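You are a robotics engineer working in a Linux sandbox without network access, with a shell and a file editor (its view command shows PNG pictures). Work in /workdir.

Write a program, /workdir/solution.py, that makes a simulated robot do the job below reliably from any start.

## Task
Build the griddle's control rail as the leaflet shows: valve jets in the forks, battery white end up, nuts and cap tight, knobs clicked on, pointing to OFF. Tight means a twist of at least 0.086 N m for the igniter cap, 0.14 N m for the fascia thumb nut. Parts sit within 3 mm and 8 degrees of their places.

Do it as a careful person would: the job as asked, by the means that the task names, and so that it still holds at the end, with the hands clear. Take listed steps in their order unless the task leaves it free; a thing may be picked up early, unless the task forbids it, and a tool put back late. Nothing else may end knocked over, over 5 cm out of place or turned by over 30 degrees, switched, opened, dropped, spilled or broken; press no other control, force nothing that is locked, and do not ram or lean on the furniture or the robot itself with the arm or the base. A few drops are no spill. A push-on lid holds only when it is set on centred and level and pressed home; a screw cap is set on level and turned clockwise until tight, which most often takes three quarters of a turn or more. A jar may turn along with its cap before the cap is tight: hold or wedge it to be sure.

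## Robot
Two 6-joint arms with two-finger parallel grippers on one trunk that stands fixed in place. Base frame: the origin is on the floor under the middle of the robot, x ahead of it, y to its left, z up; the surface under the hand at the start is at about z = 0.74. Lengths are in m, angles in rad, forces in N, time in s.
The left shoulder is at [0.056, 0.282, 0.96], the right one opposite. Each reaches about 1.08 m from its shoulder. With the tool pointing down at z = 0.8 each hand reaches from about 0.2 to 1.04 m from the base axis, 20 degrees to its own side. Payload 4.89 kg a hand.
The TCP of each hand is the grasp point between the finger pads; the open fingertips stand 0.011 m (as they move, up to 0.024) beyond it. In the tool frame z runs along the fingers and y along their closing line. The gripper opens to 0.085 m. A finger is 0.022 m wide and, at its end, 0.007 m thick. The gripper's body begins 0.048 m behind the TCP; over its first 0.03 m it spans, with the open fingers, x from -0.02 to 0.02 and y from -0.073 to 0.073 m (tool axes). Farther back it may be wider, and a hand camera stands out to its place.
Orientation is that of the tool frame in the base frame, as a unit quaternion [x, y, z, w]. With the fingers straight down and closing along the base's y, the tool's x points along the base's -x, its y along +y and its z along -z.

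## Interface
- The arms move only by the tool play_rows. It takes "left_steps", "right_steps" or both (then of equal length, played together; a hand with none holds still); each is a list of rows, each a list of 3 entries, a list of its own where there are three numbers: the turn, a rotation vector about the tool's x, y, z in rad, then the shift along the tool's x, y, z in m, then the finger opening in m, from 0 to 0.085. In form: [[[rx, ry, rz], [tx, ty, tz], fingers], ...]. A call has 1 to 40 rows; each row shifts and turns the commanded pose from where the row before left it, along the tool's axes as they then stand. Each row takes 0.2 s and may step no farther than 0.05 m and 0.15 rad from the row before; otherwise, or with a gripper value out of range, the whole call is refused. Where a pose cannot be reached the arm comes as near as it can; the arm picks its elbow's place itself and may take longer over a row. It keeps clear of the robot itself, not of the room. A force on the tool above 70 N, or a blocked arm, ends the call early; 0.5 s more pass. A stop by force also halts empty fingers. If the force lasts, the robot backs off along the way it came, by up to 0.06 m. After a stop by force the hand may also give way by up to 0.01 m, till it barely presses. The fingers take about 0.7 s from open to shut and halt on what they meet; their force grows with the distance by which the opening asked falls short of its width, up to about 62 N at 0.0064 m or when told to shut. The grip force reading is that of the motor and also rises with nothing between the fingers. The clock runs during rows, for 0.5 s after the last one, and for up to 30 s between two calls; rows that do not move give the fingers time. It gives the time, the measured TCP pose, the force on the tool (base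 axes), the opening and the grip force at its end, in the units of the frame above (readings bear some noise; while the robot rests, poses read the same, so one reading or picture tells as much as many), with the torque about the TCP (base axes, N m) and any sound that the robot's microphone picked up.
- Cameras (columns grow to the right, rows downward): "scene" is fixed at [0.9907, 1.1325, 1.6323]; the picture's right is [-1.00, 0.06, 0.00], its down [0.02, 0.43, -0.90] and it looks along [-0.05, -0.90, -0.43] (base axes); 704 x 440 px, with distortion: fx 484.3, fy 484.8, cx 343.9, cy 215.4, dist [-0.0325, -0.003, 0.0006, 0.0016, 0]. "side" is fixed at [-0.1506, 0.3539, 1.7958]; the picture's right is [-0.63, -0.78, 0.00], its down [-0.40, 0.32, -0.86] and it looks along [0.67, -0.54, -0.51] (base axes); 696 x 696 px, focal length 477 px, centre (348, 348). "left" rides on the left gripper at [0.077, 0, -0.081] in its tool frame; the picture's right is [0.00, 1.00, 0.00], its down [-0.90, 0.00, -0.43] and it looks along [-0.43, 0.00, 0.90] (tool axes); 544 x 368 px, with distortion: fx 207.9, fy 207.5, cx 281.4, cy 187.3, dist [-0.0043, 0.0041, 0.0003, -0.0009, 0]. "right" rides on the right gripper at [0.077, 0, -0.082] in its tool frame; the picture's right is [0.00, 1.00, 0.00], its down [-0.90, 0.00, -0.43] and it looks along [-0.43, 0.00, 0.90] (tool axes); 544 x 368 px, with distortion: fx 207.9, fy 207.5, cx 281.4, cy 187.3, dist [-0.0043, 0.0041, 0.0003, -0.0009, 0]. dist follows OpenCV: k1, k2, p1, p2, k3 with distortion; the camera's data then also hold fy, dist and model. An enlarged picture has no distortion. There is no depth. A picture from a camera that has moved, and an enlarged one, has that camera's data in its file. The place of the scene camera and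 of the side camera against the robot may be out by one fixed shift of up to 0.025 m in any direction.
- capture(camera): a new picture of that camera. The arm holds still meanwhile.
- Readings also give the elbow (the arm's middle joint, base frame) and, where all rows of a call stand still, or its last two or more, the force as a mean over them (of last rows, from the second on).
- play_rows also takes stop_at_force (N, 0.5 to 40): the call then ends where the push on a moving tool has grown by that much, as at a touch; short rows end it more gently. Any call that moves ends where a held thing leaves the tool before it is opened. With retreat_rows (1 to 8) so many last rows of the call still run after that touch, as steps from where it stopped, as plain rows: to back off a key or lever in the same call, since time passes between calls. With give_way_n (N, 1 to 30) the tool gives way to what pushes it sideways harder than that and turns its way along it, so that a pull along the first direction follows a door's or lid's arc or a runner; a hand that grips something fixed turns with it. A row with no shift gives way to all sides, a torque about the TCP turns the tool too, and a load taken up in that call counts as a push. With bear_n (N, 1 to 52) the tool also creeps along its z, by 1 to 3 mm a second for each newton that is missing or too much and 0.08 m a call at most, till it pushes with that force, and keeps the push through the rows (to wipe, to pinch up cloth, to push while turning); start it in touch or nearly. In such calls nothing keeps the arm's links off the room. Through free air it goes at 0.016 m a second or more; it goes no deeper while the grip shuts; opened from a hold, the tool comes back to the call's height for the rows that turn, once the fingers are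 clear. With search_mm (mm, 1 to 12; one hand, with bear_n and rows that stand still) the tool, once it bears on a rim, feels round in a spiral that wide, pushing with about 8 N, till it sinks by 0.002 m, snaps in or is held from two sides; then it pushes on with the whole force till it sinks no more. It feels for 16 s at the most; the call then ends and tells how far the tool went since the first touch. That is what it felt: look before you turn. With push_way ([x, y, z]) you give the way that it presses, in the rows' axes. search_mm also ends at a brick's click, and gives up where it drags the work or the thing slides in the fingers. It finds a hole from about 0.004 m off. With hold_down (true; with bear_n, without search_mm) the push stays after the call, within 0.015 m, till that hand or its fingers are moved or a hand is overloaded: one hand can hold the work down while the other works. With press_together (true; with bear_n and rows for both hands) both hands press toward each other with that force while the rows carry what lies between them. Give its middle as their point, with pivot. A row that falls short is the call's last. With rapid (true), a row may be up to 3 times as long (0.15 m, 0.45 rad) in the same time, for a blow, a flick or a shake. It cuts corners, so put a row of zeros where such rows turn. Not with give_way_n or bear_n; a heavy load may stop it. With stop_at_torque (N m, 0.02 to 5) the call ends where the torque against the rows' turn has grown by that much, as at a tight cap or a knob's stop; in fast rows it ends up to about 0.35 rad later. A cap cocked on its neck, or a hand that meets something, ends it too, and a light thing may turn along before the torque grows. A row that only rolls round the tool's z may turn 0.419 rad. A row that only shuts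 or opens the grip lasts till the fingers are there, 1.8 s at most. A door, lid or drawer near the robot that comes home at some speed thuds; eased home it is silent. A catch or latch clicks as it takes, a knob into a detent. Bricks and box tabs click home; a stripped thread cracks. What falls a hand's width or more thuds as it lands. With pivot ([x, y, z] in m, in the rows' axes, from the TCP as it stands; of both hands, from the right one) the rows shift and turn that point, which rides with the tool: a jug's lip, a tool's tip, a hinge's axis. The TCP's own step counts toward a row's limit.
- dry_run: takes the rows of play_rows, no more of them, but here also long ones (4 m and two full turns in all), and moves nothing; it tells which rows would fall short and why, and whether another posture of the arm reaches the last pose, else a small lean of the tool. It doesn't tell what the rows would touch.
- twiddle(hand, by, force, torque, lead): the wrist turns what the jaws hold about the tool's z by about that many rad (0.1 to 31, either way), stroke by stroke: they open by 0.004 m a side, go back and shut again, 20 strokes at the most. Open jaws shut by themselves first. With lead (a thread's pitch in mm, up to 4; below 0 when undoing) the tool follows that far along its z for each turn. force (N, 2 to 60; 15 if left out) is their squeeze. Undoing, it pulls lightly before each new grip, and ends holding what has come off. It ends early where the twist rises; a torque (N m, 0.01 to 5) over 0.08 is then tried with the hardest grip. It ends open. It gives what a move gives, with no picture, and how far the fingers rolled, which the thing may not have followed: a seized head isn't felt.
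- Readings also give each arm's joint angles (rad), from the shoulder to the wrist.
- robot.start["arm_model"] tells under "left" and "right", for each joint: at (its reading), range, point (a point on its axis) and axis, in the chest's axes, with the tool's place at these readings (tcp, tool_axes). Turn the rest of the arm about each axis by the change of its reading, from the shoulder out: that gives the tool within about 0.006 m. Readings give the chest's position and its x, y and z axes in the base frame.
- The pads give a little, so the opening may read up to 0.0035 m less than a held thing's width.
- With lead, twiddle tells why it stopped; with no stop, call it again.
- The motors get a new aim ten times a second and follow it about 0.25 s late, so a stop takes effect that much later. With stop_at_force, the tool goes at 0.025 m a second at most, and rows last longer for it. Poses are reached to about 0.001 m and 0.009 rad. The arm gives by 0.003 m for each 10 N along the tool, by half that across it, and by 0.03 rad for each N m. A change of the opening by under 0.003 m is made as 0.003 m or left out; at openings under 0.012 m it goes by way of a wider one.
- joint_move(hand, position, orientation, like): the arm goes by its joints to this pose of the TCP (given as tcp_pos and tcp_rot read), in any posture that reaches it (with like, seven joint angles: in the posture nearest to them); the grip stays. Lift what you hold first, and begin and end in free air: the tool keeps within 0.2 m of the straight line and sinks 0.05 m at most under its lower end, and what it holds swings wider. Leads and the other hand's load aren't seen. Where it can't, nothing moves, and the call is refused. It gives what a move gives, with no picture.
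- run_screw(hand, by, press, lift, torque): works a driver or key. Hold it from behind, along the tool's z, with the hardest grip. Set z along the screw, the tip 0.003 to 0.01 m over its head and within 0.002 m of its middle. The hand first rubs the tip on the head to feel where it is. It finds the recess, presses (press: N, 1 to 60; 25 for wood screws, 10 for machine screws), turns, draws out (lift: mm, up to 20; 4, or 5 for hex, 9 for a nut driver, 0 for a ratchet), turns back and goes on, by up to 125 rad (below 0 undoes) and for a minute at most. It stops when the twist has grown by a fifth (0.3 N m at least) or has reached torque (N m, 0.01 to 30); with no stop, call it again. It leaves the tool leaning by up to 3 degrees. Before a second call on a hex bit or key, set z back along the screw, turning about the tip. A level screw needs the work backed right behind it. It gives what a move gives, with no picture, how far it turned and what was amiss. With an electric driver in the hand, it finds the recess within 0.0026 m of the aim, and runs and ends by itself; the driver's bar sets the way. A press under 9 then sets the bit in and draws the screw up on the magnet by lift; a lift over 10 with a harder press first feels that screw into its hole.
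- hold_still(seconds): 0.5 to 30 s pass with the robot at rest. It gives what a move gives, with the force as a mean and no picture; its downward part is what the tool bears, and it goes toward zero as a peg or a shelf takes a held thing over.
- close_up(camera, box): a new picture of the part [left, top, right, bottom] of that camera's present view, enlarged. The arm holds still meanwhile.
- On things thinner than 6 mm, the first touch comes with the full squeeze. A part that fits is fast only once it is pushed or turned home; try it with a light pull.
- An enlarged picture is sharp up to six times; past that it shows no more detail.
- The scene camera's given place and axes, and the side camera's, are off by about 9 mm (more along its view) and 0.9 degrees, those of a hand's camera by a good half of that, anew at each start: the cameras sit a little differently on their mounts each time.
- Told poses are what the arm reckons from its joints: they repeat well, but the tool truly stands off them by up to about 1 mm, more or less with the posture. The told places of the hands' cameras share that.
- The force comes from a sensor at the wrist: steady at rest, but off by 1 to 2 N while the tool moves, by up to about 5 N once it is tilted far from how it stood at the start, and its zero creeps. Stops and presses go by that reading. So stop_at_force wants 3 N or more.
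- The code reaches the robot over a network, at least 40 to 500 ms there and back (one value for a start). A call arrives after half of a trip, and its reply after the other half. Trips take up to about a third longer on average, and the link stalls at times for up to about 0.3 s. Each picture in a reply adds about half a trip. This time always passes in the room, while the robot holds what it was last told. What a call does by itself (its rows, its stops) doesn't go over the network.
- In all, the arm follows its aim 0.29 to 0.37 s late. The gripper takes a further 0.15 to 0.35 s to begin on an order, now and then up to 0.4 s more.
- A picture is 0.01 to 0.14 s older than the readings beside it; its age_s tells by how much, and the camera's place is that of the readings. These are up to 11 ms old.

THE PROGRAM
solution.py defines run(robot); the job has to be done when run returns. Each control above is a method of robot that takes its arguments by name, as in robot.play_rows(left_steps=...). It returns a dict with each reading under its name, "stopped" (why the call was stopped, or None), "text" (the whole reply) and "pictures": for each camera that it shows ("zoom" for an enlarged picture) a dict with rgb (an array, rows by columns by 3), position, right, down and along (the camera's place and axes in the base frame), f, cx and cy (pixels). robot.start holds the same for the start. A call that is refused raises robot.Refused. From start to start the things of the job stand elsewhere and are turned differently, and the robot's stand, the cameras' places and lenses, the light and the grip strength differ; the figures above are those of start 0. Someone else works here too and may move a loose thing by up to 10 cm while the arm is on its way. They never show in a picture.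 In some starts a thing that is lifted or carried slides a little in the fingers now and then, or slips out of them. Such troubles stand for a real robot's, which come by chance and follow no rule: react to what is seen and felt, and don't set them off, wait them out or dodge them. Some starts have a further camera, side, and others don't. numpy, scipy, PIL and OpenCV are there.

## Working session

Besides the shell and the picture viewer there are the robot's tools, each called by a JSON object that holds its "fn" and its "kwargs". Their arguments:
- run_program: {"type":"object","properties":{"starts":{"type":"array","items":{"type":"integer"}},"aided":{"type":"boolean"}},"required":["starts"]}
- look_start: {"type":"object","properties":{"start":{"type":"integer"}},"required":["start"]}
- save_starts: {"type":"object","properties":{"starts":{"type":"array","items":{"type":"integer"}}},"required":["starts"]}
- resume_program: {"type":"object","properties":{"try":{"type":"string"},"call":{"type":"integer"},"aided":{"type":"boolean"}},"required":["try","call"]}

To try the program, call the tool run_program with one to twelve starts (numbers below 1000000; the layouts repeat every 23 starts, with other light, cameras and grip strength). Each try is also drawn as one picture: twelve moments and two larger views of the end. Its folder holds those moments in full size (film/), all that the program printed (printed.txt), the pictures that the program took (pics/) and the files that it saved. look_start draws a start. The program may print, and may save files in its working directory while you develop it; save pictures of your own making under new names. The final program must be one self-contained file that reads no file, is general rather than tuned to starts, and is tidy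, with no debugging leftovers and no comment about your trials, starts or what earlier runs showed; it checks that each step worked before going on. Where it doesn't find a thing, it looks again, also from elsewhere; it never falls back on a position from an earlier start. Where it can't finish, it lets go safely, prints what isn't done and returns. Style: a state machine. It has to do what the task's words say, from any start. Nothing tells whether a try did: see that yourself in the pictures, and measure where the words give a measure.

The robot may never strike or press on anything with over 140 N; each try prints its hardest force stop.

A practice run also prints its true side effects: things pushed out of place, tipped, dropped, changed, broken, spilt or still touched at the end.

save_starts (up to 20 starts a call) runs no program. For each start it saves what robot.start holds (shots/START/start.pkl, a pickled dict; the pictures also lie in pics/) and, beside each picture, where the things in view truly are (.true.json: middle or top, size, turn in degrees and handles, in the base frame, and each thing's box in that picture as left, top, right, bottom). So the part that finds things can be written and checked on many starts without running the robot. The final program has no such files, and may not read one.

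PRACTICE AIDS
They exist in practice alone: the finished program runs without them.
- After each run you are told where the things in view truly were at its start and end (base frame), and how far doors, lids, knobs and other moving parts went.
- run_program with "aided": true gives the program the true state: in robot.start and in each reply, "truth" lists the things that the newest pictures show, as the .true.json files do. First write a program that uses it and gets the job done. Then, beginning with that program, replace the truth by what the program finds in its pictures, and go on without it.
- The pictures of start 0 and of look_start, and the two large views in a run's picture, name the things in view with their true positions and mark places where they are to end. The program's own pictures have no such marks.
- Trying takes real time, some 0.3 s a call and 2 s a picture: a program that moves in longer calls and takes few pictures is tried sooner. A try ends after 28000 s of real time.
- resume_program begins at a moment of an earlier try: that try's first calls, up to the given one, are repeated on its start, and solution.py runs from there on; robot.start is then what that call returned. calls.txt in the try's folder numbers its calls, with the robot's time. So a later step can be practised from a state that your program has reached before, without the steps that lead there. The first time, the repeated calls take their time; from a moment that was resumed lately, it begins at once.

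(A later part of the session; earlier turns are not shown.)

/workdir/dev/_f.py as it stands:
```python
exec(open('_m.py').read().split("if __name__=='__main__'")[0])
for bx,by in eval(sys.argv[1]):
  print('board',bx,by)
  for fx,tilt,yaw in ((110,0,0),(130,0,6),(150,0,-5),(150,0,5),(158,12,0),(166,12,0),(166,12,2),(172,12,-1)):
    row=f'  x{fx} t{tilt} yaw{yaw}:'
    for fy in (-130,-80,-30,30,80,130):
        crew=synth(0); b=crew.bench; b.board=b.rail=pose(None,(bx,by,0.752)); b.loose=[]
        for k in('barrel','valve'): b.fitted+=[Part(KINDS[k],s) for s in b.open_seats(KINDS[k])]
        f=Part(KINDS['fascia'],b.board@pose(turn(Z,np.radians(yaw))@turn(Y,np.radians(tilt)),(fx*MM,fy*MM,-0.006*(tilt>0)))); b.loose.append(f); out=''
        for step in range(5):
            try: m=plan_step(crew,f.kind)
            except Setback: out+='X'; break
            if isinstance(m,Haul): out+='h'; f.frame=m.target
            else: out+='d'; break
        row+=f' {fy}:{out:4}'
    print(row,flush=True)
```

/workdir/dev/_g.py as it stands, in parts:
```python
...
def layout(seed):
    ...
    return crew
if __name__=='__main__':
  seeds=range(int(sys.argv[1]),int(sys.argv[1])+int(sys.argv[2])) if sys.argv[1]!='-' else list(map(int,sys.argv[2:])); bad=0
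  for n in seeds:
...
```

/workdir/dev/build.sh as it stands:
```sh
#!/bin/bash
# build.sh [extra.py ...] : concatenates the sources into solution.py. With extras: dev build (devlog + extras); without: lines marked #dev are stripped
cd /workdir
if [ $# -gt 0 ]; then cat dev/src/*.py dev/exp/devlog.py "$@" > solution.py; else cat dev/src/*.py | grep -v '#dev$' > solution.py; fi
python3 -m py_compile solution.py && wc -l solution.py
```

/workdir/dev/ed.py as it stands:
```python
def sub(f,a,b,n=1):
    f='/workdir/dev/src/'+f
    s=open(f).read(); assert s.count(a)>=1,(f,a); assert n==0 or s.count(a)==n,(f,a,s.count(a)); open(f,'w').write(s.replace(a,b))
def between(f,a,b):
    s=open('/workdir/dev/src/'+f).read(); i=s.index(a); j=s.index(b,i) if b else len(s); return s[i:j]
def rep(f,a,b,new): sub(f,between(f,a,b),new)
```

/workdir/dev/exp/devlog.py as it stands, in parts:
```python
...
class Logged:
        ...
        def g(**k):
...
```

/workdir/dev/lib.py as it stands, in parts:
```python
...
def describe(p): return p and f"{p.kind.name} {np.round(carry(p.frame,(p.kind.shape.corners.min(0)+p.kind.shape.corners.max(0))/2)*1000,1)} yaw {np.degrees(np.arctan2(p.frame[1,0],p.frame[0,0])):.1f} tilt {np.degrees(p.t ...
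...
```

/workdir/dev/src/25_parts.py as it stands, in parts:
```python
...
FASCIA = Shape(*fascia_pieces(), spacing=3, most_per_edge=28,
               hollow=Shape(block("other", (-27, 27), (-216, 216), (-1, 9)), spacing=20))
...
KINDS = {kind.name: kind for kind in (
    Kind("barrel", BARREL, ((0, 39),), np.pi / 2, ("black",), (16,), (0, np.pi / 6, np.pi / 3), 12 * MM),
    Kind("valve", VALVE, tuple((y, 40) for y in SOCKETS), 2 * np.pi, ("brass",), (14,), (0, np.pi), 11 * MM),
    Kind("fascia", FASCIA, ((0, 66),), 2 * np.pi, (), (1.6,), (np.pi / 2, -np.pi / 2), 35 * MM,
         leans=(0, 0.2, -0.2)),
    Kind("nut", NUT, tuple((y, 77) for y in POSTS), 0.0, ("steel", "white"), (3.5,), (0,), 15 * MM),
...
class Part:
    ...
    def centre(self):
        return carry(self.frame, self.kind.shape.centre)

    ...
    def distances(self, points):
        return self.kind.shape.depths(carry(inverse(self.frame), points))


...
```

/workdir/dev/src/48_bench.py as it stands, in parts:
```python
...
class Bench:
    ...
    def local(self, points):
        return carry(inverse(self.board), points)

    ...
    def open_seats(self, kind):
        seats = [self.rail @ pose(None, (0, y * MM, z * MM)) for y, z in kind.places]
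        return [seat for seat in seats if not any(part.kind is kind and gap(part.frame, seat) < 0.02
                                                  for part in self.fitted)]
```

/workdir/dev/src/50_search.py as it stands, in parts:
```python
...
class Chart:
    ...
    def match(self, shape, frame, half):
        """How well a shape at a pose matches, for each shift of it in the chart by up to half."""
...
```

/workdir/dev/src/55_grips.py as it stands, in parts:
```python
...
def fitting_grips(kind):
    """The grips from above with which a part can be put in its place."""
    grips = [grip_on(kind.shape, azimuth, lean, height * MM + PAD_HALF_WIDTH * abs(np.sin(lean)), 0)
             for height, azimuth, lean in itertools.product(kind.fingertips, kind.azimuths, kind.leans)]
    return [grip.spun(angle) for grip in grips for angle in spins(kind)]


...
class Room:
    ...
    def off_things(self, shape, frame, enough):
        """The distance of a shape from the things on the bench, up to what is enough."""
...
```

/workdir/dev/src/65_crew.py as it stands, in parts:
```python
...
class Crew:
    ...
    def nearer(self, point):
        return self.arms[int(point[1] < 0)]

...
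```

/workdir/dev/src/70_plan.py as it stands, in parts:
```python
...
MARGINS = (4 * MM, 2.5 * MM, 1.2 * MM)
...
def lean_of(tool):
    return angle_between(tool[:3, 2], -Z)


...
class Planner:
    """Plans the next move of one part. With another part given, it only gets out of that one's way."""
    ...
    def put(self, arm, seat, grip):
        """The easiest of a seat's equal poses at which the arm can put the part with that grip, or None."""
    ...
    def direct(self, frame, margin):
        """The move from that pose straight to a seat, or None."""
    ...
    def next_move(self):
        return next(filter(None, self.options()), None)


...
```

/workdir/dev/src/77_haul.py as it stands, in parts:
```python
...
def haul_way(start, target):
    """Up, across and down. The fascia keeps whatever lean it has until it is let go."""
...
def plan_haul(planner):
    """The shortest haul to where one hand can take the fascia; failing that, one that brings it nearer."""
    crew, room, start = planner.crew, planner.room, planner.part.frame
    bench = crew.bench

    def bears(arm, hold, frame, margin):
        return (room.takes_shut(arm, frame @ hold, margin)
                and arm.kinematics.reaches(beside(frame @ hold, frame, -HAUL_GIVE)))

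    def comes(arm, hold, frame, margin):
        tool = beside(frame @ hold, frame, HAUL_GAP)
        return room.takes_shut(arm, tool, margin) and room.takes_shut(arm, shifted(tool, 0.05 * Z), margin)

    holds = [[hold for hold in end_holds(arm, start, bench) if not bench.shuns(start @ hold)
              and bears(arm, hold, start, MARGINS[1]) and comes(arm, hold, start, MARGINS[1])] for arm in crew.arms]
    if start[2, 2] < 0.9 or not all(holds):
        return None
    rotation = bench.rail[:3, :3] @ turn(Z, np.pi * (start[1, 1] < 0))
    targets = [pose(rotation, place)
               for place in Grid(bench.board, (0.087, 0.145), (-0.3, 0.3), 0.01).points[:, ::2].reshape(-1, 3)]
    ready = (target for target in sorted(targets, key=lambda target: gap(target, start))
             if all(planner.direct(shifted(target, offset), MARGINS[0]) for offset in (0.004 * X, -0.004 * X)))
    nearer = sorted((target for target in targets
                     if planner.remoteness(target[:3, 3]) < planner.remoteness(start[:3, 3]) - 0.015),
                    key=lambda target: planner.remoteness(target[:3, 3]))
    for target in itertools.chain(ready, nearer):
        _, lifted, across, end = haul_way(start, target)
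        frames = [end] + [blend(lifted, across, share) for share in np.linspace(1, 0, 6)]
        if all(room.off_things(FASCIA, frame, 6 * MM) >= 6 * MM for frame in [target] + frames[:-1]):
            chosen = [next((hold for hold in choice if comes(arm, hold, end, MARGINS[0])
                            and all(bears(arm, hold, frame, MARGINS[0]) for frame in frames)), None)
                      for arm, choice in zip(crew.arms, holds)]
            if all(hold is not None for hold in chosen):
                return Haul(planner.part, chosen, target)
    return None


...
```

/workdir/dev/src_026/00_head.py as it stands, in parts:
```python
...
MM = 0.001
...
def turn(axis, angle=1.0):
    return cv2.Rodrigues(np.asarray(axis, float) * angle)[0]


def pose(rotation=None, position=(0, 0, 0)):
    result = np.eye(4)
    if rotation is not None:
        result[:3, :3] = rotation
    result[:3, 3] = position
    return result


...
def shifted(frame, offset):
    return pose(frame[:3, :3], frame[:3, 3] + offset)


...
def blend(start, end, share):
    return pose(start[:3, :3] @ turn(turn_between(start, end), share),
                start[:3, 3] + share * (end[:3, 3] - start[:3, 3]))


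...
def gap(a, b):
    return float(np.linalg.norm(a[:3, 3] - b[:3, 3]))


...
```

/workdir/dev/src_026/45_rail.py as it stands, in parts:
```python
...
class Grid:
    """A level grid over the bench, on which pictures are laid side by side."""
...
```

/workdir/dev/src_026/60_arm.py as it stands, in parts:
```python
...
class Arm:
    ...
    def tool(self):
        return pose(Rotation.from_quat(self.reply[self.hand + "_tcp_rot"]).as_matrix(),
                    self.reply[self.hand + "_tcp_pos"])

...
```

```bash
cd /workdir/dev; cat > _t.py <<'EOF'
exec(open('_g.py').read().split("if __name__=='__main__':\n  seeds")[0])
crew=layout(152); b=crew.bench
for k in('barrel','valve'):
    b.loose=[p for p in b.loose if p.kind.name!=k]; b.fitted+=[Part(KINDS[k],s) for s in b.open_seats(KINDS[k])]
for p in b.loose: print(describe(p),(b.local(p.centre)*1000).round())
f=b.loose[0]; pl=Planner(crew,f); print([a.hand for a in pl.placers])
R=b.rail[:3,:3]@turn(Z,np.pi)
for x in (0.087,0.097,0.107):
    print(x,[(round(y,2),m.arm.hand[0]) for y in np.arange(-0.3,0.3,0.02) for m in [pl.direct(b.board@pose(turn(Z,np.pi),(x,y,0)),MARGINS[0])] if m])
for arm in pl.placers: print(arm.hand,[(i,round(np.degrees(lean_of(g.tool))),(g.tool[:3,0]).round(1)) for i,g in enumerate(fitting_grips(f.kind)) if pl.put(arm,0,g) is not None])
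h=plan_haul(pl); print(b.local(h.target[:3,3])); f.frame=h.target
for k in b.loose:
    if k.kind.name=='knob':
        m=Planner(crew,f,ignored=[k]).next_move(); print(describe(k),f.distances(k.centre[None]),m and type(m))
EOF
python3 _t.py
```

```text
fascia [952. -28. 757.] yaw -178.0 tilt 0.0 s 0.00 [107.  37.   5.]
battery [673.6 -97.9 765. ] yaw 111.0 tilt 0.0 s 0.00 [-171.  -33.   13.]
cap [ 719.7 -123.3  765.8] yaw -38.5 tilt 0.0 s 0.00 [-125.  -58.   12.]
nut [675.1 -59.7 746.9] yaw 104.1 tilt 0.9 s 0.00 [-170.    5.   -4.]
nut [676.9 -20.4 750.8] yaw 172.7 tilt 90.5 s 0.00 [-169.   45.   -1.]
knob [ 932.8 -417.9  764.9] yaw 6.4 tilt 0.0 s 0.00 [  88. -353.   10.]
knob [ 710.7 -414.4  764.9] yaw -39.5 tilt 0.0 s 0.00 [-134. -349.   10.]
knob [ 731.5 -543.2  754.7] yaw -144.5 tilt 111.4 s 0.00 [-116. -476.    4.]
knob [ 765.  -305.1  764.9] yaw 29.3 tilt 0.0 s 0.00 [ -80. -240.   10.]
['left', 'right']
0.087 [(np.float64(-0.3), 'r'), (np.float64(-0.28), 'r'), (np.float64(-0.26), 'r'), (np.float64(-0.24), 'r'), (np.float64(-0.22), 'r'), (np.float64(-0.2), 'r'), (np.float64(-0.04), 'r'), (np.float64(-0.02), 'r')]
0.097 [(np.float64(-0.3), 'r'), (np.float64(-0.28), 'r'), (np.float64(-0.26), 'r'), (np.float64(-0.24), 'r'), (np.float64(-0.22), 'r'), (np.float64(-0.2), 'r'), (np.float64(-0.18), 'r'), (np.float64(-0.1), 'r')]
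0.107 [(np.float64(-0.3), 'r'), (np.float64(-0.28), 'r'), (np.float64(-0.26), 'r'), (np.float64(-0.24), 'r'), (np.float64(-0.22), 'r'), (np.float64(-0.2), 'r'), (np.float64(-0.18), 'r'), (np.float64(-0.16), 'r'), (np.float64(-0.1), 'r')]
left [(1, 11, array([-0. , -1. ,  0.2])), (5, 11, array([-0. ,  1. , -0.2]))]
right [(0, 0, array([-0., -1., -0.])), (1, 11, array([-0. , -1. ,  0.2])), (2, 11, array([-0. , -1. , -0.2])), (3, 0, array([-0.,  1., -0.])), (4, 11, array([-0. ,  1. ,  0.2])), (5, 11, array([-0. ,  1. , -0.2]))]
[0.087 0.26  0.   ]
knob [ 932.8 -417.9  764.9] yaw 6.4 tilt 0.0 s 0.00 [0.3979] None
knob [ 710.7 -414.4  764.9] yaw -39.5 tilt 0.0 s 0.00 [0.3945] None
knob [ 731.5 -543.2  754.7] yaw -144.5 tilt 111.4 s 0.00 [0.5213] None
knob [ 765.  -305.1  764.9] yaw 29.3 tilt 0.0 s 0.00 [0.2851] None
```

```bash
cd /workdir/dev; python3 - <<'EOF'
import sys; sys.path.insert(0,'/workdir/dev')
from ed import *
rep('77_haul.py','    targets = [pose(rotation, place)','            chosen = [next(','''    places = Grid(bench.board, (0.087, 0.145), (-0.3, 0.3), 0.01).points[:, ::2].reshape(-1, 3)
    targets = [pose(rotation, place) for place in places if is_free(pose(rotation, place))]
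    ready = [target for target in sorted(targets, key=lambda target: gap(target, start))
             if all(planner.direct(shifted(target, offset), MARGINS[0]) for offset in (0.004 * X, -0.004 * X))]

    def to_go(frame):
        return min((gap(frame, target) for target in ready), default=0)

    for target in ready + sorted((target for target in targets if 0 < to_go(target) < to_go(start) - 0.015), key=to_go):
        _, lifted, across, end = haul_way(start, target)
        frames = [end] + [blend(lifted, across, share) for share in np.linspace(1, 0, 6)]
        if all(map(is_free, frames[:-1])):
''')
sub('77_haul.py','''    def bears(arm, hold, frame, margin):''','''    def is_free(frame):
        return room.off_things(FASCIA, frame, 6 * MM) >= 6 * MM

    def bears(arm, hold, frame, margin):''')
sub('77_haul.py','failing that, one that brings it nearer.','failing that, one that goes part of the way.')
EOF
(python3 _f.py "[(0.845,-0.165)]" > /tmp/n1.txt 2>&1 & (python3 _g.py - 152; python3 _n.py 1 3 4 6 9 11 13 14 15 18 19 20 21 22) > /tmp/n2.txt 2>&1; wait); cat /tmp/n1.txt /tmp/n2.txt
```

```text
board 0.845 -0.165
  x110 t0 yaw0: -130:d    -80:d    -30:d    30:hd   80:hd   130:hd  
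  x130 t0 yaw6: -130:hd   -80:hd   -30:hd   30:hd   80:hd   130:hd  
  x150 t0 yaw-5: -130:X    -80:hd   -30:hd   30:hd   80:hd   130:hd  
  x150 t0 yaw5: -130:X    -80:hd   -30:hd   30:hd   80:hd   130:hd  
  x158 t12 yaw0: -130:X    -80:hd   -30:hd   30:hd   80:hd   130:hd  
  x166 t12 yaw0: -130:X    -80:hd   -30:hd   30:hd   80:hd   130:hd  
  x166 t12 yaw2: -130:X    -80:hd   -30:hd   30:hd   80:hd   130:hd  
  x172 t12 yaw-1: -130:X    -80:hhd  -30:hd   30:hd   80:hd   130:hd  
152 board [845. -65.]: barR valL valR valL valL>(15,15) valR HAUL knoR> HAUL fasR(11,11) nutR>(15,15) nutR nutR>(30,60) nutL batR capR knoR knoR knoR> knoL knoR>(37,43) knoL | 31s worst 11s
failed 0 of 1
1: barL valL valL valR valL> valR HAUL fasL(11,11) nutL nutR batR capR knoR knoR knoR> knoL knoR> knoL | 14s worst 4s
3: barL valL> valR valL valL valL>(33,45) valL HAUL fasR(11,11) nutL> nutR nutL batR capR>(45,45) capR>(47,45) capR knoL knoR knoR knoR | 14s worst 6s
4: barL> barR valL valL valR valL> valR HAUL fasR(11,11) nutR! nutR batR capR knoR knoR knoR knoR | 7s worst 3s
6: barR valL valR valL! valL>(15,15) valR HAUL fasR(11,11) nutR nutR batR capR knoR knoR knoR knoR | 6s worst 4s
9: barR valL! valL>(15,15) valR valL> valR valR HAUL fasR(11,11) nutR nutR> nutL batR capR knoR knoR knoR knoR> knoL | 6s worst 3s
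11: barL valR valL! valL valL HAUL fasR(11,11) nutL nutR batL>(45,45) batR capR knoR knoR knoR knoR> knoL | 8s worst 6s
13: barL valR valL valL! valL>(15,15) valR HAUL fasL nutL nutR batR capR knoR knoR knoR> knoL knoR> knoL | 6s worst 2s
14: barL valL> valR valL valL valL HAUL fasL(11,11) nutL nutL>(21,15)! nutR>(30,60) nutR batL capR> capR>(45,45) capL knoL knoR knoR knoR>(49,43) knoR>(2,15) knoL | 39s worst 18s
15: barL> barR valL! valL valL> valR valL>(15,15) valR HAUL fasL(11,11) nutL nutR batR> batR>(45,45) batR capR knoR knoR knoR> knoL knoR> knoL | 10s worst 5s
18: barL> barR valL valL> valR valR valL> valR HAUL fasR(11,11) nutR> nutR nutR> nutL batR capR knoR knoR knoR knoR> knoL | 7s worst 2s
19: barR valL valL> valR valR valL>(15,15) valR HAUL fasR(11,11) nutR nutR> nutL batR capR knoR knoR knoR knoR | 8s worst 5s
20: barL valL valL! valL> valR valL> valR knoR>(15,15) HAUL fasL nutL nutR batR capR knoR knoR knoR> knoL knoR> knoL | 17s worst 10s
21: barL> barR valL> valR valL! valR valL> valR HAUL fasR(11,11) nutR nutR> nutL batR>(45,45) batR capR knoR knoR knoR knoR> knoL | 4s worst 2s
22: barL valL valL valL> valR valL> valR HAUL fasL(11,11) nutR nutL> nutL>(30,60) nutL batR capR>(45,45) capR>(47,45) capR knoR knoR knoR> knoL knoR> knoL | 21s worst 12s
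```

```bash
cd /workdir/dev; cat > _t.py <<'EOF'
import re,glob,numpy as np
N={'valve':'gas valve','barrel':'igniter barrel','fascia':'control fascia','nut':'thumb nut','battery':'battery','cap':'igniter cap','knob':'burner knob'}
for f in sorted(glob.glob('../runs/02*/log.txt')):
    L=open(f).read().splitlines()
    for i,l in enumerate(L):
        m=re.search(r'SETBACK the (\w+) slipped',l)
        if not m: continue
        mv=next(x for x in L[i::-1] if 'MOVE' in x); st=next(x for x in L[i::-1] if 'STATE' in x).split()[-1]
        rows=[x for x in L[:i] if re.match(r'\[\d+\]    [.>]',x)][-2:]
        p0=np.array(re.search(r'\[([^\]]*)\] yaw',mv)[1].split(),float)
        tr=[x for x in L[:i] if ' truth [' in x and 'gas rail' in x]; nx=next((x for x in L[i:] if ' truth [' in x),None)
        rail=[t for t in eval(tr[-1].split(' truth ')[1]) if t[0]=='gas rail'][0][1] if tr else (0,0,0)
        pos=[re.search(r'\[([ \d.-]+)\] F',r)[1].split() for r in rows]
        nxt=next((x for x in L[i:] if 'inspect' in x and '] '+m[1]+' [' in x),'')
        q=re.search(r'\] \w+ \[([^\]]*)\] yaw \S+ tilt (\S+)',nxt)
        o=np.array([rail[0]*1000,rail[1]*1000-13,752])
        print(f.split('/')[2],m[1],st,'from',(p0-o).round(),'tcp',[(np.array(p,float)-o).round().tolist() for p in pos],'->',q and ((np.array(q[1].split(),float)-o).round(),q[2]))
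EOF
python3 _t.py
```

```text
020_start5 nut fasten from [-100.  -89.   10.] tcp [[-1.0, -195.0, 117.0], [-1.0, -195.0, 117.0]] -> (array([ -32., -140.,   13.]), '108.9')
020_start8 valve pick from [106. 337.  31.] tcp [[120.0, 338.0, 39.0], [120.0, 339.0, 69.0]] -> (array([ 91., 334.,  27.]), '21.8')
020_start9 knob line_up from [-114.  -49.   14.] tcp [[-116.0, -49.0, 64.0], [-54.0, 36.0, 163.0]] -> (array([-116.,  -38.,   14.]), '0.0')
022_start11 fascia pick from [116.  20.   6.] tcp [[116.0, 20.0, 23.0], [116.0, 20.0, 52.0]] -> None
022_start11 knob line_up from [-117. -428.    9.] tcp [[-118.0, -440.0, 55.0], [27.0, -155.0, 157.0]] -> (array([  49., -251.,   14.]), '112.2')
022_start11 knob pick from [  13. -255.   14.] tcp [[25.0, -264.0, 32.0], [24.0, -264.0, 62.0]] -> (array([  20., -258.,   14.]), '110.9')
022_start12 valve pick from [-129.  271.   32.] tcp [[-129.0, 286.0, 40.0], [-128.0, 286.0, 69.0]] -> (array([-128.,  267.,   27.]), '19.8')
022_start12 valve recover from [-129.  271.   32.] tcp [[-129.0, 286.0, 69.0], [-129.0, 286.0, 119.0]] -> (array([-128.,  267.,   27.]), '19.8')
022_start13 valve pick from [ 20. 315.  31.] tcp [[10.0, 326.0, 40.0], [11.0, 327.0, 69.0]] -> (array([ 19., 317.,  31.]), '0.0')
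024_start31 valve pick from [-108.  386.   31.] tcp [[-96.0, 378.0, 53.0], [-96.0, 379.0, 82.0]] -> (array([-116.,  392.,   27.]), '19.8')
024_start36 valve set_down from [156. 334.  32.] tcp [[150.0, 322.0, 98.0], [97.0, 298.0, 178.0]] -> (array([201., 333.,   2.]), '116.4')
024_start37 barrel line_up from [-139.  381.   26.] tcp [[-139.0, 381.0, 70.0], [-73.0, 225.0, 112.0]] -> (array([-104.,  394.,   26.]), '0.0')
024_start50 barrel set_down from [-61. 323.  27.] tcp [[-61.0, 324.0, 72.0], [-63.0, 152.0, 70.0]] -> (array([ -8., 282.,  18.]), '79.0')
024_start50 nut pick from [-172. -118.   -5.] tcp [[-171.0, -118.0, 16.0], [-172.0, -118.0, 46.0]] -> (array([-172., -117.,   -5.]), '0.0')
024_start50 knob line_up from [ -63. -442.    2.] tcp [[-63.0, -442.0, 56.0], [-32.0, -265.0, 176.0]] -> (array([-110., -347.,   12.]), '178.4')
024_start50 knob set_down from [-111. -347.   12.] tcp [[-100.0, -343.0, 67.0], [-86.0, -335.0, 65.0]] -> (array([ -83., -389.,   14.]), '0.0')
026_start30 valve set_down from [134. 332.  31.] tcp [[121.0, 325.0, 68.0], [88.0, 274.0, 168.0]] -> (array([148., 340.,  26.]), '19.8')
026_start36 nut pick from [-104. -184.    8.] tcp [[-104.0, -183.0, 28.0], [-104.0, -183.0, 59.0]] -> (array([-105., -182.,    8.]), '0.0')
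026_start37 valve line_up from [ 68. 325.  32.] tcp [[82.0, 332.0, 68.0], [58.0, 275.0, 149.0]] -> (array([ 22., 287.,  13.]), '118.0')
026_start42 valve line_up from [-107.  166.   32.] tcp [[-102.0, 180.0, 69.0], [-81.0, 129.0, 149.0]] -> (array([-104.,  165.,   31.]), '0.0')
027_start65 valve set_down from [-71. 338.  32.] tcp [[-62.0, 326.0, 70.0], [-65.0, 263.0, 109.0]] -> (array([-29., 325.,  13.]), '90.8')
```

```bash
cd /workdir/dev; ./build.sh dev/exp/none.py
```

```text
2785 solution.py
```

{"fn": "run_program", "kwargs": {"starts": [65,88,69,47,48,73,52,54,33,59,61,43], "aided": true}}

```text
start 65: the program ran to its end; ended at 1292 s after 478 calls; force stops 0; side effects: none; picture: runs/028_start65/film.png
truly, at the start (base frame, m): gas valve middle [0.852, 0.228, 0.783], turned -83.0 degrees; gas valve middle [0.774, 0.173, 0.783], turned 35.0 degrees; gas valve middle [0.738, 0.001, 0.783], turned 164.0 degrees; gas valve middle [0.972, 0.226, 0.783], turned -66.0 degrees; igniter barrel middle [0.74, 0.094, 0.778], turned 166.0 degrees; igniter battery middle [0.687, -0.227, 0.765], turned 156.0 degrees; control fascia middle [1.011, -0.244, 0.752], turned -91.0 degrees; burner knob middle [0.886, -0.614, 0.753], turned 16.0 degrees; burner knob middle [0.756, -0.449, 0.765], turned 159.0 degrees; burner knob middle [0.958, -0.548, 0.765], turned 33.0 degrees; burner knob middle [0.82, -0.484, 0.765], turned -122.0 degrees; igniter cap middle [0.739, -0.284, 0.766], turned 91.0 degrees; fascia thumb nut middle [0.671, -0.155, 0.747], turned 162.0 degrees; fascia thumb nut middle [0.74, -0.35, 0.759], turned -90.0 degrees; gas rail middle [0.845, -0.152, 0.798], turned -90.0 degrees
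truly, at the end (base frame, m): gas valve middle [0.859, -0.245, 0.823], turned -90.0 degrees; gas valve middle [0.859, -0.02, 0.823], turned -90.0 degrees; gas valve middle [0.859, -0.31, 0.823], turned -90.0 degrees; gas valve middle [0.859, -0.085, 0.823], turned -90.0 degrees; igniter barrel middle [0.844, -0.165, 0.818], turned 88.0 degrees; igniter battery middle [0.845, -0.165, 0.829], turned 167.0 degrees; control fascia middle [0.844, -0.166, 0.824], turned -90.0 degrees; burner knob middle [0.845, -0.021, 0.846], turned -90.0 degrees; burner knob middle [0.845, -0.31, 0.846], turned -89.0 degrees; burner knob middle [0.845, -0.085, 0.846], turned -90.0 degrees; burner knob middle [0.845, -0.246, 0.846], turned -90.0 degrees; igniter cap middle [0.844, -0.165, 0.848], turned 63.0 degrees; fascia thumb nut middle [0.844, 0.03, 0.837], turned 167.0 degrees; fascia thumb nut middle [0.845, -0.36, 0.837], turned -108.0 degrees
pick: the fingers did not close well on the nut
The control rail is built.

start 88: the program ran to its end; ended at 1221 s after 464 calls; force stops 0; side effects: none; picture: runs/028_start88/film.png
truly, at the start (base frame, m): gas valve middle [0.852, 0.228, 0.783], turned -83.0 degrees; gas valve middle [0.774, 0.173, 0.783], turned 35.0 degrees; gas valve middle [0.738, 0.001, 0.783], turned 164.0 degrees; gas valve middle [0.972, 0.226, 0.783], turned -66.0 degrees; igniter barrel middle [0.74, 0.094, 0.778], turned 166.0 degrees; igniter battery middle [0.687, -0.227, 0.765], turned 156.0 degrees; control fascia middle [1.011, -0.244, 0.752], turned -91.0 degrees; burner knob middle [0.886, -0.614, 0.753], turned 16.0 degrees; burner knob middle [0.756, -0.449, 0.765], turned 159.0 degrees; burner knob middle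 [0.958, -0.548, 0.765], turned 33.0 degrees; burner knob middle [0.82, -0.484, 0.765], turned -122.0 degrees; igniter cap middle [0.739, -0.284, 0.766], turned 91.0 degrees; fascia thumb nut middle [0.671, -0.155, 0.747], turned 162.0 degrees; fascia thumb nut middle [0.74, -0.35, 0.759], turned -90.0 degrees; gas rail middle [0.845, -0.152, 0.798], turned -90.0 degrees; griddle board middle [0.86, -0.165, 0.753], turned -90.0 degrees
truly, at the end (base frame, m): gas valve middle [0.86, -0.246, 0.823], turned -90.0 degrees; gas valve middle [0.86, -0.021, 0.823], turned -90.0 degrees; gas valve middle [0.86, -0.311, 0.823], turned -90.0 degrees; gas valve middle [0.86, -0.085, 0.823], turned -89.0 degrees; igniter barrel middle [0.845, -0.165, 0.818], turned 88.0 degrees; igniter battery middle [0.844, -0.165, 0.829], turned 158.0 degrees; control fascia middle [0.845, -0.166, 0.824], turned -90.0 degrees; burner knob middle [0.845, -0.085, 0.846], turned -92.0 degrees; burner knob middle [0.845, -0.311, 0.846], turned -90.0 degrees; burner knob middle [0.845, -0.021, 0.846], turned -90.0 degrees; burner knob middle [0.845, -0.246, 0.846], turned -89.0 degrees; igniter cap middle [0.845, -0.165, 0.848], turned 66.0 degrees; fascia thumb nut middle [0.845, -0.36, 0.837], turned 125.0 degrees; fascia thumb nut middle [0.845, 0.03, 0.837], turned -4.0 degrees
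The control rail is built.

start 69: the program ran to its end; ended at 1181 s after 440 calls; force stops 0; side effects: none; picture: runs/028_start69/film.png
truly, at the start (base frame, m): gas valve middle [0.934, 0.297, 0.783], turned -42.0 degrees; gas valve middle [0.751, 0.214, 0.783], turned 58.0 degrees; gas valve middle [0.658, 0.285, 0.783], turned 84.0 degrees; gas valve middle [0.839, 0.268, 0.783], turned 95.0 degrees; igniter barrel middle [0.699, 0.148, 0.778], turned -30.0 degrees; igniter battery middle [0.636, 0.017, 0.765], turned -115.0 degrees; control fascia middle [0.925, -0.065, 0.757], turned -90.0 degrees; burner knob middle [0.744, -0.505, 0.753], turned 88.0 degrees; burner knob middle [0.67, -0.471, 0.765], turned 120.0 degrees; burner knob middle [0.894, -0.357, 0.765], turned -160.0 degrees; burner knob middle [0.772, -0.454, 0.765], turned -91.0 degrees; igniter cap middle [0.608, -0.164, 0.754], turned -98.0 degrees; fascia thumb nut middle [0.631, -0.22, 0.747], turned 64.0 degrees; fascia thumb nut middle [0.67, -0.247, 0.759], turned -84.0 degrees; gas rail middle [0.795, -0.052, 0.798], turned -90.0 degrees; griddle board middle [0.81, -0.065, 0.753], turned -90.0 degrees
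truly, at the end (base frame, m): gas valve middle [0.81, 0.014, 0.823], turned -90.0 degrees; gas valve middle [0.81, -0.146, 0.823], turned -90.0 degrees; gas valve middle [0.81, -0.211, 0.823], turned -90.0 degrees; gas valve middle [0.81, 0.079, 0.823], turned -91.0 degrees; igniter barrel middle [0.795, -0.066, 0.818], turned -92.0 degrees; igniter battery middle [0.795, -0.065, 0.829], turned -133.0 degrees; control fascia middle [0.794, -0.066, 0.824], turned -90.0 degrees; burner knob middle [0.795, -0.211, 0.846], turned -91.0 degrees; burner knob middle [0.796, 0.079, 0.846], turned -90.0 degrees; burner knob middle [0.795, 0.014, 0.846], turned -90.0 degrees; burner knob middle [0.795, -0.146, 0.846], turned -90.0 degrees; igniter cap middle [0.795, -0.066, 0.848], turned -133.0 degrees; fascia thumb nut middle [0.795, -0.261, 0.837], turned 94.0 degrees; fascia thumb nut middle [0.795, 0.129, 0.837], turned -51.0 degrees
The control rail is built.

start 47: the program ran to its end; ended at 1348 s after 489 calls; force stops 0; side effects: none; picture: runs/028_start47/film.png
truly, at the start (base frame, m): gas valve middle [0.713, 0.313, 0.783], turned 74.0 degrees; gas valve middle [0.97, 0.321, 0.783], turned -27.0 degrees; gas valve middle [0.731, 0.172, 0.783], turned 88.0 degrees; gas valve middle [0.915, 0.395, 0.783], turned -11.0 degrees; igniter barrel middle [0.804, 0.339, 0.778], turned -104.0 degrees; igniter battery middle [0.657, -0.087, 0.765], turned 153.0 degrees; control fascia middle [0.975, -0.015, 0.757], turned -90.0 degrees; burner knob middle [0.669, -0.297, 0.753], turned -26.0 degrees; burner knob middle [0.781, -0.301, 0.765], turned 13.0 degrees; burner knob middle [0.934, -0.371, 0.765], turned 159.0 degrees; burner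 knob middle [0.84, -0.405, 0.765], turned -80.0 degrees; igniter cap middle [0.709, -0.062, 0.766], turned -108.0 degrees; fascia thumb nut middle [0.657, -0.028, 0.747], turned 150.0 degrees; fascia thumb nut middle [0.74, -0.2, 0.759], turned -90.0 degrees
truly, at the end (base frame, m): gas valve middle [0.86, -0.095, 0.823], turned -90.0 degrees; gas valve middle [0.86, 0.13, 0.823], turned -90.0 degrees; gas valve middle [0.861, -0.16, 0.823], turned -90.0 degrees; gas valve middle [0.86, 0.065, 0.823], turned -90.0 degrees; igniter barrel middle [0.845, -0.015, 0.818], turned 178.0 degrees; igniter battery middle [0.846, -0.016, 0.829], turned 166.0 degrees; control fascia middle [0.846, -0.014, 0.824], turned -90.0 degrees; burner knob middle [0.846, -0.095, 0.846], turned -90.0 degrees; burner knob middle [0.845, 0.13, 0.846], turned -90.0 degrees; burner knob middle [0.846, 0.065, 0.846], turned -90.0 degrees; burner knob middle [0.846, -0.16, 0.846], turned -90.0 degrees; igniter cap middle [0.845, -0.015, 0.848], turned -147.0 degrees; fascia thumb nut middle [0.845, 0.18, 0.837], turned 139.0 degrees; fascia thumb nut middle [0.846, -0.21, 0.837], turned -147.0 degrees
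line_up: the valve slipped from the fingers
The control rail is built.

start 48: the program ran to its end; ended at 1188 s after 427 calls; force stops 0; side effects: none; picture: runs/028_start48/film.png
truly, at the start (base frame, m): gas valve middle [0.894, 0.22, 0.783], turned 30.0 degrees; gas valve middle [0.711, 0.277, 0.783], turned -176.0 degrees; gas valve middle [0.693, 0.104, 0.783], turned -55.0 degrees; gas valve middle [0.774, 0.275, 0.783], turned 21.0 degrees; igniter barrel middle [0.712, -0.026, 0.778], turned 55.0 degrees; igniter battery middle [0.708, -0.1, 0.777], turned 168.0 degrees; control fascia middle [0.925, -0.115, 0.757], turned -90.0 degrees; burner knob middle [0.662, -0.52, 0.765], turned -147.0 degrees; burner knob middle [0.703, -0.331, 0.765], turned -41.0 degrees; burner knob middle [0.876, -0.508, 0.765], turned -52.0 degrees; burner knob middle [0.919, -0.446, 0.765], turned 166.0 degrees; igniter cap middle [0.606, -0.162, 0.754], turned 72.0 degrees; fascia thumb nut middle [0.626, -0.086, 0.747], turned 157.0 degrees; fascia thumb nut middle [0.664, -0.011, 0.759], turned 77.0 degrees; gas rail middle [0.795, -0.102, 0.798], turned -90.0 degrees
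truly, at the end (base frame, m): gas valve middle [0.81, -0.035, 0.823], turned -90.0 degrees; gas valve middle [0.81, 0.03, 0.823], turned -90.0 degrees; gas valve middle [0.81, -0.26, 0.823], turned -90.0 degrees; gas valve middle [0.81, -0.195, 0.823], turned -90.0 degrees; igniter barrel middle [0.795, -0.115, 0.818], turned -2.0 degrees; igniter battery middle [0.795, -0.115, 0.829], turned 177.0 degrees; control fascia middle [0.794, -0.116, 0.824], turned -90.0 degrees; burner knob middle [0.795, -0.035, 0.846], turned -89.0 degrees; burner knob middle [0.795, 0.03, 0.846], turned -90.0 degrees; burner knob middle [0.795, -0.195, 0.846], turned -90.0 degrees; burner knob middle [0.795, -0.26, 0.846], turned -91.0 degrees; igniter cap middle [0.795, -0.115, 0.848], turned 42.0 degrees; fascia thumb nut middle [0.795, -0.31, 0.837], turned 117.0 degrees; fascia thumb nut middle [0.795, 0.08, 0.837], turned 58.0 degrees
The control rail is built.

start 73: the program ran to its end; ended at 1376 s after 527 calls; force stops 0; side effects: none; picture: runs/028_start73/film.png
truly, at the start (base frame, m): gas valve middle [0.823, 0.279, 0.783], turned -121.0 degrees; gas valve middle [0.912, 0.191, 0.783], turned 61.0 degrees; gas valve middle [0.67, 0.132, 0.783], turned 60.0 degrees; gas valve middle [0.763, 0.304, 0.783], turned -21.0 degrees; igniter barrel middle [0.735, 0.208, 0.778], turned 127.0 degrees; igniter battery middle [0.61, -0.146, 0.765], turned 130.0 degrees; control fascia middle [0.961, -0.076, 0.752], turned 92.0 degrees; burner knob middle [0.731, -0.557, 0.753], turned -93.0 degrees; burner knob middle [0.626, -0.457, 0.753], turned -29.0 degrees; burner knob middle [0.879, -0.45, 0.765], turned 141.0 degrees; burner knob middle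 [0.924, -0.38, 0.765], turned 175.0 degrees; igniter cap middle [0.617, -0.276, 0.754], turned 151.0 degrees; fascia thumb nut middle [0.624, -0.233, 0.747], turned 177.0 degrees; fascia thumb nut middle [0.69, -0.3, 0.759], turned -90.0 degrees; gas rail middle [0.795, -0.102, 0.798], turned -90.0 degrees; griddle board middle [0.81, -0.115, 0.753], turned -90.0 degrees
truly, at the end (base frame, m): gas valve middle [0.811, -0.261, 0.823], turned -89.0 degrees; gas valve middle [0.811, 0.029, 0.823], turned -91.0 degrees; gas valve middle [0.811, -0.196, 0.823], turned -90.0 degrees; gas valve middle [0.81, -0.036, 0.823], turned -90.0 degrees; igniter barrel middle [0.796, -0.116, 0.818], turned 88.0 degrees; igniter battery middle [0.796, -0.115, 0.829], turned 136.0 degrees; control fascia middle [0.796, -0.117, 0.824], turned -90.0 degrees; burner knob middle [0.796, 0.029, 0.846], turned -88.0 degrees; burner knob middle [0.796, -0.036, 0.846], turned -88.0 degrees; burner knob middle [0.796, -0.261, 0.846], turned -91.0 degrees; burner knob middle [0.796, -0.196, 0.846], turned -94.0 degrees; igniter cap middle [0.796, -0.116, 0.848], turned 135.0 degrees; fascia thumb nut middle [0.796, 0.079, 0.837], turned -176.0 degrees; fascia thumb nut middle [0.795, -0.311, 0.837], turned -125.0 degrees
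truly, parts that move: white spares box lid flap turns from 90 (shut) to 0 (open) degrees: 0 at the start, 0 to 0 on the way, 0 at the end
line_up: the valve slipped from the fingers
line_up: the knob slipped from the fingers
The control rail is built.

start 52: the program ran to its end; ended at 1144 s after 455 calls; force stops 0; side effects: none; picture: runs/028_start52/film.png
truly, at the start (base frame, m): gas valve middle [0.868, 0.283, 0.783], turned -90.0 degrees; gas valve middle [0.645, 0.246, 0.783], turned 50.0 degrees; gas valve middle [0.739, 0.199, 0.783], turned 155.0 degrees; gas valve middle [0.942, 0.195, 0.783], turned 124.0 degrees; igniter barrel middle [0.686, 0.096, 0.778], turned -124.0 degrees; igniter battery middle [0.705, -0.135, 0.777], turned -97.0 degrees; control fascia middle [0.96, -0.139, 0.752], turned 90.0 degrees; burner knob middle [0.844, -0.529, 0.765], turned 13.0 degrees; burner knob middle [0.723, -0.388, 0.765], turned -2.0 degrees; burner knob middle [0.835, -0.391, 0.765], turned 92.0 degrees; burner knob middle [0.937, -0.407, 0.765], turned 131.0 degrees; igniter cap middle [0.624, -0.141, 0.754], turned 146.0 degrees; fascia thumb nut middle [0.653, -0.073, 0.759], turned -34.0 degrees; fascia thumb nut middle [0.69, -0.3, 0.759], turned -90.0 degrees; gas rail middle [0.795, -0.102, 0.798], turned -90.0 degrees; griddle board middle [0.81, -0.115, 0.753], turned -90.0 degrees
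truly, at the end (base frame, m): gas valve middle [0.811, -0.035, 0.823], turned -90.0 degrees; gas valve middle [0.811, -0.26, 0.823], turned -90.0 degrees; gas valve middle [0.811, 0.029, 0.823], turned -91.0 degrees; gas valve middle [0.811, -0.195, 0.823], turned -90.0 degrees; igniter barrel middle [0.796, -0.115, 0.818], turned 178.0 degrees; igniter battery middle [0.796, -0.115, 0.829], turned -84.0 degrees; control fascia middle [0.796, -0.115, 0.824], turned -90.0 degrees; burner knob middle [0.796, 0.03, 0.846], turned -90.0 degrees; burner knob middle [0.796, -0.195, 0.846], turned -90.0 degrees; burner knob middle [0.796, -0.26, 0.846], turned -91.0 degrees; burner knob middle [0.796, -0.036, 0.846], turned -89.0 degrees; igniter cap middle [0.796, -0.115, 0.848], turned 105.0 degrees; fascia thumb nut middle [0.796, -0.31, 0.837], turned -74.0 degrees; fascia thumb nut middle [0.796, 0.08, 0.837], turned -83.0 degrees
The control rail is built.

start 54: the program ran to its end; ended at 1704 s after 776 calls; force stops 0; side effects: none; picture: runs/028_start54/film.png
truly, at the start (base frame, m): gas valve middle [0.687, 0.22, 0.783], turned 64.0 degrees; gas valve middle [0.686, 0.152, 0.783], turned 178.0 degrees; gas valve middle [0.901, 0.172, 0.783], turned 99.0 degrees; gas valve middle [0.751, 0.234, 0.783], turned 8.0 degrees; igniter barrel middle [0.693, 0.097, 0.778], turned -3.0 degrees; igniter battery middle [0.87, -0.096, 0.777], turned 68.0 degrees; control fascia middle [0.925, -0.165, 0.757], turned -90.0 degrees; burner knob middle [0.839, -0.58, 0.765], turned 43.0 degrees; burner knob middle [0.705, -0.582, 0.765], turned 11.0 degrees; burner knob middle [0.766, -0.43, 0.765], turned -174.0 degrees; burner knob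 middle [0.934, -0.448, 0.765], turned -56.0 degrees; igniter cap middle [0.59, -0.308, 0.754], turned -155.0 degrees; fascia thumb nut middle [0.608, -0.234, 0.747], turned 20.0 degrees; fascia thumb nut middle [0.712, -0.344, 0.759], turned 130.0 degrees; gas rail middle [0.795, -0.152, 0.798], turned -90.0 degrees; griddle board middle [0.81, -0.165, 0.753], turned -90.0 degrees
truly, at the end (base frame, m): gas valve middle [0.81, -0.31, 0.823], turned -90.0 degrees; gas valve middle [0.81, -0.246, 0.823], turned -90.0 degrees; gas valve middle [0.81, -0.02, 0.823], turned -90.0 degrees; gas valve middle [0.81, -0.085, 0.823], turned -90.0 degrees; igniter barrel middle [0.795, -0.166, 0.818], turned -90.0 degrees; igniter battery middle [0.87, -0.096, 0.777], turned 68.0 degrees; control fascia middle [0.795, -0.165, 0.824], turned -90.0 degrees; burner knob middle [0.839, -0.58, 0.765], turned 43.0 degrees; burner knob middle [0.705, -0.582, 0.765], turned 11.0 degrees; burner knob middle [0.766, -0.43, 0.765], turned -174.0 degrees; burner knob middle [0.934, -0.448, 0.765], turned -56.0 degrees; igniter cap middle [0.59, -0.308, 0.754], turned -155.0 degrees; fascia thumb nut middle [0.606, -0.169, 0.747], turned 24.0 degrees; fascia thumb nut middle [0.795, 0.03, 0.837], turned -61.0 degrees
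pick: the valve slipped from the fingers
fasten: the nut slipped from the fingers
fasten: the nut does not go into its place
fasten: the nut does not go into its place
fasten: the nut does not go into its place
fasten: the nut does not go into its place
pick: the fingers did not close well on the nut
fasten: the nut does not go into its place
fasten: the nut does not go into its place
Not done: nut, battery, cap, knob

start 33: the program ran to its end; ended at 1336 s after 441 calls; force stops 0; side effects: none; picture: runs/028_start33/film.png
truly, at the start (base frame, m): gas valve middle [0.674, -0.062, 0.783], turned -90.0 degrees; gas valve middle [0.739, 0.167, 0.783], turned 79.0 degrees; gas valve middle [0.66, 0.128, 0.783], turned 140.0 degrees; gas valve middle [0.907, 0.226, 0.783], turned -154.0 degrees; igniter barrel middle [0.796, 0.249, 0.778], turned -138.0 degrees; igniter battery middle [0.607, -0.235, 0.765], turned 130.0 degrees; control fascia middle [0.925, -0.165, 0.757], turned -90.0 degrees; burner knob middle [0.747, -0.594, 0.76], turned 8.0 degrees; burner knob middle [0.719, -0.42, 0.765], turned -74.0 degrees; burner knob middle [0.751, -0.497, 0.765], turned -82.0 degrees; burner knob middle [0.881, -0.453, 0.765], turned 21.0 degrees; igniter cap middle [0.695, -0.287, 0.766], turned -44.0 degrees; fascia thumb nut middle [0.617, -0.187, 0.747], turned -154.0 degrees; fascia thumb nut middle [0.69, -0.35, 0.759], turned -90.0 degrees; gas rail middle [0.795, -0.152, 0.798], turned -90.0 degrees
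truly, at the end (base frame, m): gas valve middle [0.809, -0.245, 0.823], turned -90.0 degrees; gas valve middle [0.809, -0.31, 0.823], turned -90.0 degrees; gas valve middle [0.809, -0.02, 0.823], turned -90.0 degrees; gas valve middle [0.809, -0.085, 0.823], turned -90.0 degrees; igniter barrel middle [0.795, -0.165, 0.818], turned 178.0 degrees; igniter battery middle [0.794, -0.164, 0.829], turned 137.0 degrees; control fascia middle [0.794, -0.164, 0.824], turned -90.0 degrees; burner knob middle [0.795, -0.31, 0.846], turned -91.0 degrees; burner knob middle [0.795, -0.245, 0.846], turned -90.0 degrees; burner knob middle [0.795, -0.085, 0.846], turned -90.0 degrees; burner knob middle [0.795, -0.02, 0.846], turned -92.0 degrees; igniter cap middle [0.795, -0.165, 0.848], turned -70.0 degrees; fascia thumb nut middle [0.795, 0.03, 0.837], turned 170.0 degrees; fascia thumb nut middle [0.795, -0.36, 0.837], turned -105.0 degrees
line_up: the valve slipped from the fingers
The control rail is built.

start 59: the program ran to its end; ended at 1212 s after 464 calls; force stops 0; side effects: none; picture: runs/028_start59/film.png
truly, at the start (base frame, m): gas valve middle [0.705, 0.201, 0.783], turned -169.0 degrees; gas valve middle [0.938, 0.37, 0.783], turned 85.0 degrees; gas valve middle [0.864, 0.3, 0.783], turned -139.0 degrees; gas valve middle [1.0, 0.318, 0.783], turned -23.0 degrees; igniter barrel middle [0.702, 0.29, 0.778], turned -2.0 degrees; igniter battery middle [0.678, -0.038, 0.765], turned 60.0 degrees; control fascia middle [0.992, 0.031, 0.757], turned 93.0 degrees; burner knob middle [0.8, -0.431, 0.765], turned -51.0 degrees; burner knob middle [0.703, -0.34, 0.765], turned 13.0 degrees; burner knob middle [0.932, -0.356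, 0.765], turned -141.0 degrees; burner knob middle [0.961, -0.29, 0.765], turned 112.0 degrees; igniter cap middle [0.676, 0.036, 0.754], turned -132.0 degrees; fascia thumb nut middle [0.746, -0.157, 0.759], turned 81.0 degrees; fascia thumb nut middle [0.74, -0.2, 0.759], turned -90.0 degrees; gas rail middle [0.845, -0.002, 0.798], turned -90.0 degrees
truly, at the end (base frame, m): gas valve middle [0.859, -0.16, 0.823], turned -90.0 degrees; gas valve middle [0.859, 0.065, 0.823], turned -90.0 degrees; gas valve middle [0.859, 0.13, 0.823], turned -91.0 degrees; gas valve middle [0.859, -0.095, 0.823], turned -91.0 degrees; igniter barrel middle [0.844, -0.015, 0.818], turned -2.0 degrees; igniter battery middle [0.845, -0.015, 0.829], turned 53.0 degrees; control fascia middle [0.844, -0.014, 0.824], turned -90.0 degrees; burner knob middle [0.845, -0.095, 0.846], turned -90.0 degrees; burner knob middle [0.845, 0.13, 0.846], turned -91.0 degrees; burner knob middle [0.845, -0.16, 0.846], turned -89.0 degrees; burner knob middle [0.845, 0.065, 0.846], turned -90.0 degrees; igniter cap middle [0.844, -0.015, 0.848], turned -166.0 degrees; fascia thumb nut middle [0.844, 0.18, 0.837], turned 87.0 degrees; fascia thumb nut middle [0.844, -0.21, 0.837], turned -116.0 degrees
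The control rail is built.

start 61: the program ran to its end; ended at 1364 s after 579 calls; force stops 0; side effects: none; picture: runs/028_start61/film.png
truly, at the start (base frame, m): gas valve middle [0.743, 0.321, 0.783], turned 14.0 degrees; gas valve middle [0.933, 0.341, 0.783], turned -48.0 degrees; gas valve middle [0.922, 0.237, 0.783], turned 159.0 degrees; gas valve middle [0.997, 0.264, 0.783], turned -149.0 degrees; igniter barrel middle [0.715, 0.253, 0.778], turned 174.0 degrees; igniter battery middle [0.668, -0.029, 0.747], turned -92.0 degrees; control fascia middle [0.975, -0.065, 0.757], turned -90.0 degrees; burner knob middle [0.816, -0.517, 0.753], turned -20.0 degrees; burner knob middle [0.758, -0.354, 0.765], turned 104.0 degrees; burner knob middle [0.907, -0.351, 0.765], turned -150.0 degrees; burner knob middle [0.95, -0.438, 0.765], turned -156.0 degrees; igniter cap middle [0.76, -0.017, 0.766], turned -105.0 degrees; fascia thumb nut middle [0.666, -0.164, 0.747], turned -20.0 degrees; fascia thumb nut middle [0.744, -0.262, 0.759], turned 12.0 degrees
truly, at the end (base frame, m): gas valve middle [0.86, -0.21, 0.823], turned -90.0 degrees; gas valve middle [0.86, 0.015, 0.823], turned -90.0 degrees; gas valve middle [0.86, 0.08, 0.823], turned -90.0 degrees; gas valve middle [0.86, -0.145, 0.823], turned -90.0 degrees; igniter barrel middle [0.845, -0.065, 0.818], turned -2.0 degrees; igniter battery middle [0.846, -0.065, 0.829], turned 121.0 degrees; control fascia middle [0.846, -0.065, 0.824], turned -90.0 degrees; burner knob middle [0.845, -0.145, 0.846], turned -90.0 degrees; burner knob middle [0.845, 0.015, 0.846], turned -90.0 degrees; burner knob middle [0.845, -0.21, 0.846], turned -89.0 degrees; burner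 knob middle [0.846, 0.08, 0.846], turned -90.0 degrees; igniter cap middle [0.845, -0.065, 0.848], turned -89.0 degrees; fascia thumb nut middle [0.845, 0.13, 0.837], turned -12.0 degrees
choose: no loose nut is known
pick: the fingers did not close well on the knob
The control rail is built.

start 43: the program ran to its end; ended at 1372 s after 526 calls; force stops 0; side effects: none; picture: runs/028_start43/film.png
truly, at the start (base frame, m): gas valve middle [0.754, 0.387, 0.783], turned 127.0 degrees; gas valve middle [0.753, 0.306, 0.783], turned 2.0 degrees; gas valve middle [0.938, 0.404, 0.783], turned -52.0 degrees; gas valve middle [0.829, 0.276, 0.783], turned -71.0 degrees; igniter barrel middle [0.743, 0.085, 0.778], turned 79.0 degrees; igniter battery middle [0.714, -0.104, 0.777], turned 41.0 degrees; control fascia middle [0.972, 0.011, 0.757], turned 94.0 degrees; burner knob middle [0.698, -0.365, 0.765], turned -34.0 degrees; burner knob middle [0.846, -0.454, 0.753], turned 65.0 degrees; burner knob middle [0.963, -0.324, 0.765], turned -156.0 degrees; burner knob middle [0.968, -0.248, 0.765], turned 49.0 degrees; igniter cap middle [0.659, 0.031, 0.754], turned -73.0 degrees; fascia thumb nut middle [0.657, -0.055, 0.747], turned -102.0 degrees; fascia thumb nut middle [0.74, -0.2, 0.759], turned -90.0 degrees
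truly, at the end (base frame, m): gas valve middle [0.86, 0.129, 0.823], turned -90.0 degrees; gas valve middle [0.86, -0.096, 0.823], turned -91.0 degrees; gas valve middle [0.86, 0.065, 0.823], turned -89.0 degrees; gas valve middle [0.86, -0.16, 0.823], turned -90.0 degrees; igniter barrel middle [0.845, -0.015, 0.818], turned -2.0 degrees; igniter battery middle [0.845, -0.015, 0.829], turned 32.0 degrees; control fascia middle [0.845, -0.015, 0.824], turned -90.0 degrees; burner knob middle [0.846, -0.161, 0.846], turned -90.0 degrees; burner knob middle [0.845, -0.095, 0.846], turned -91.0 degrees; burner knob middle [0.845, 0.129, 0.846], turned -90.0 degrees; burner knob middle [0.845, 0.065, 0.846], turned -91.0 degrees; igniter cap middle [0.845, -0.015, 0.848], turned -117.0 degrees; fascia thumb nut middle [0.845, 0.18, 0.837], turned -104.0 degrees; fascia thumb nut middle [0.845, -0.21, 0.837], turned -120.0 degrees
pick: the knob is not where it was
The control rail is built.
```

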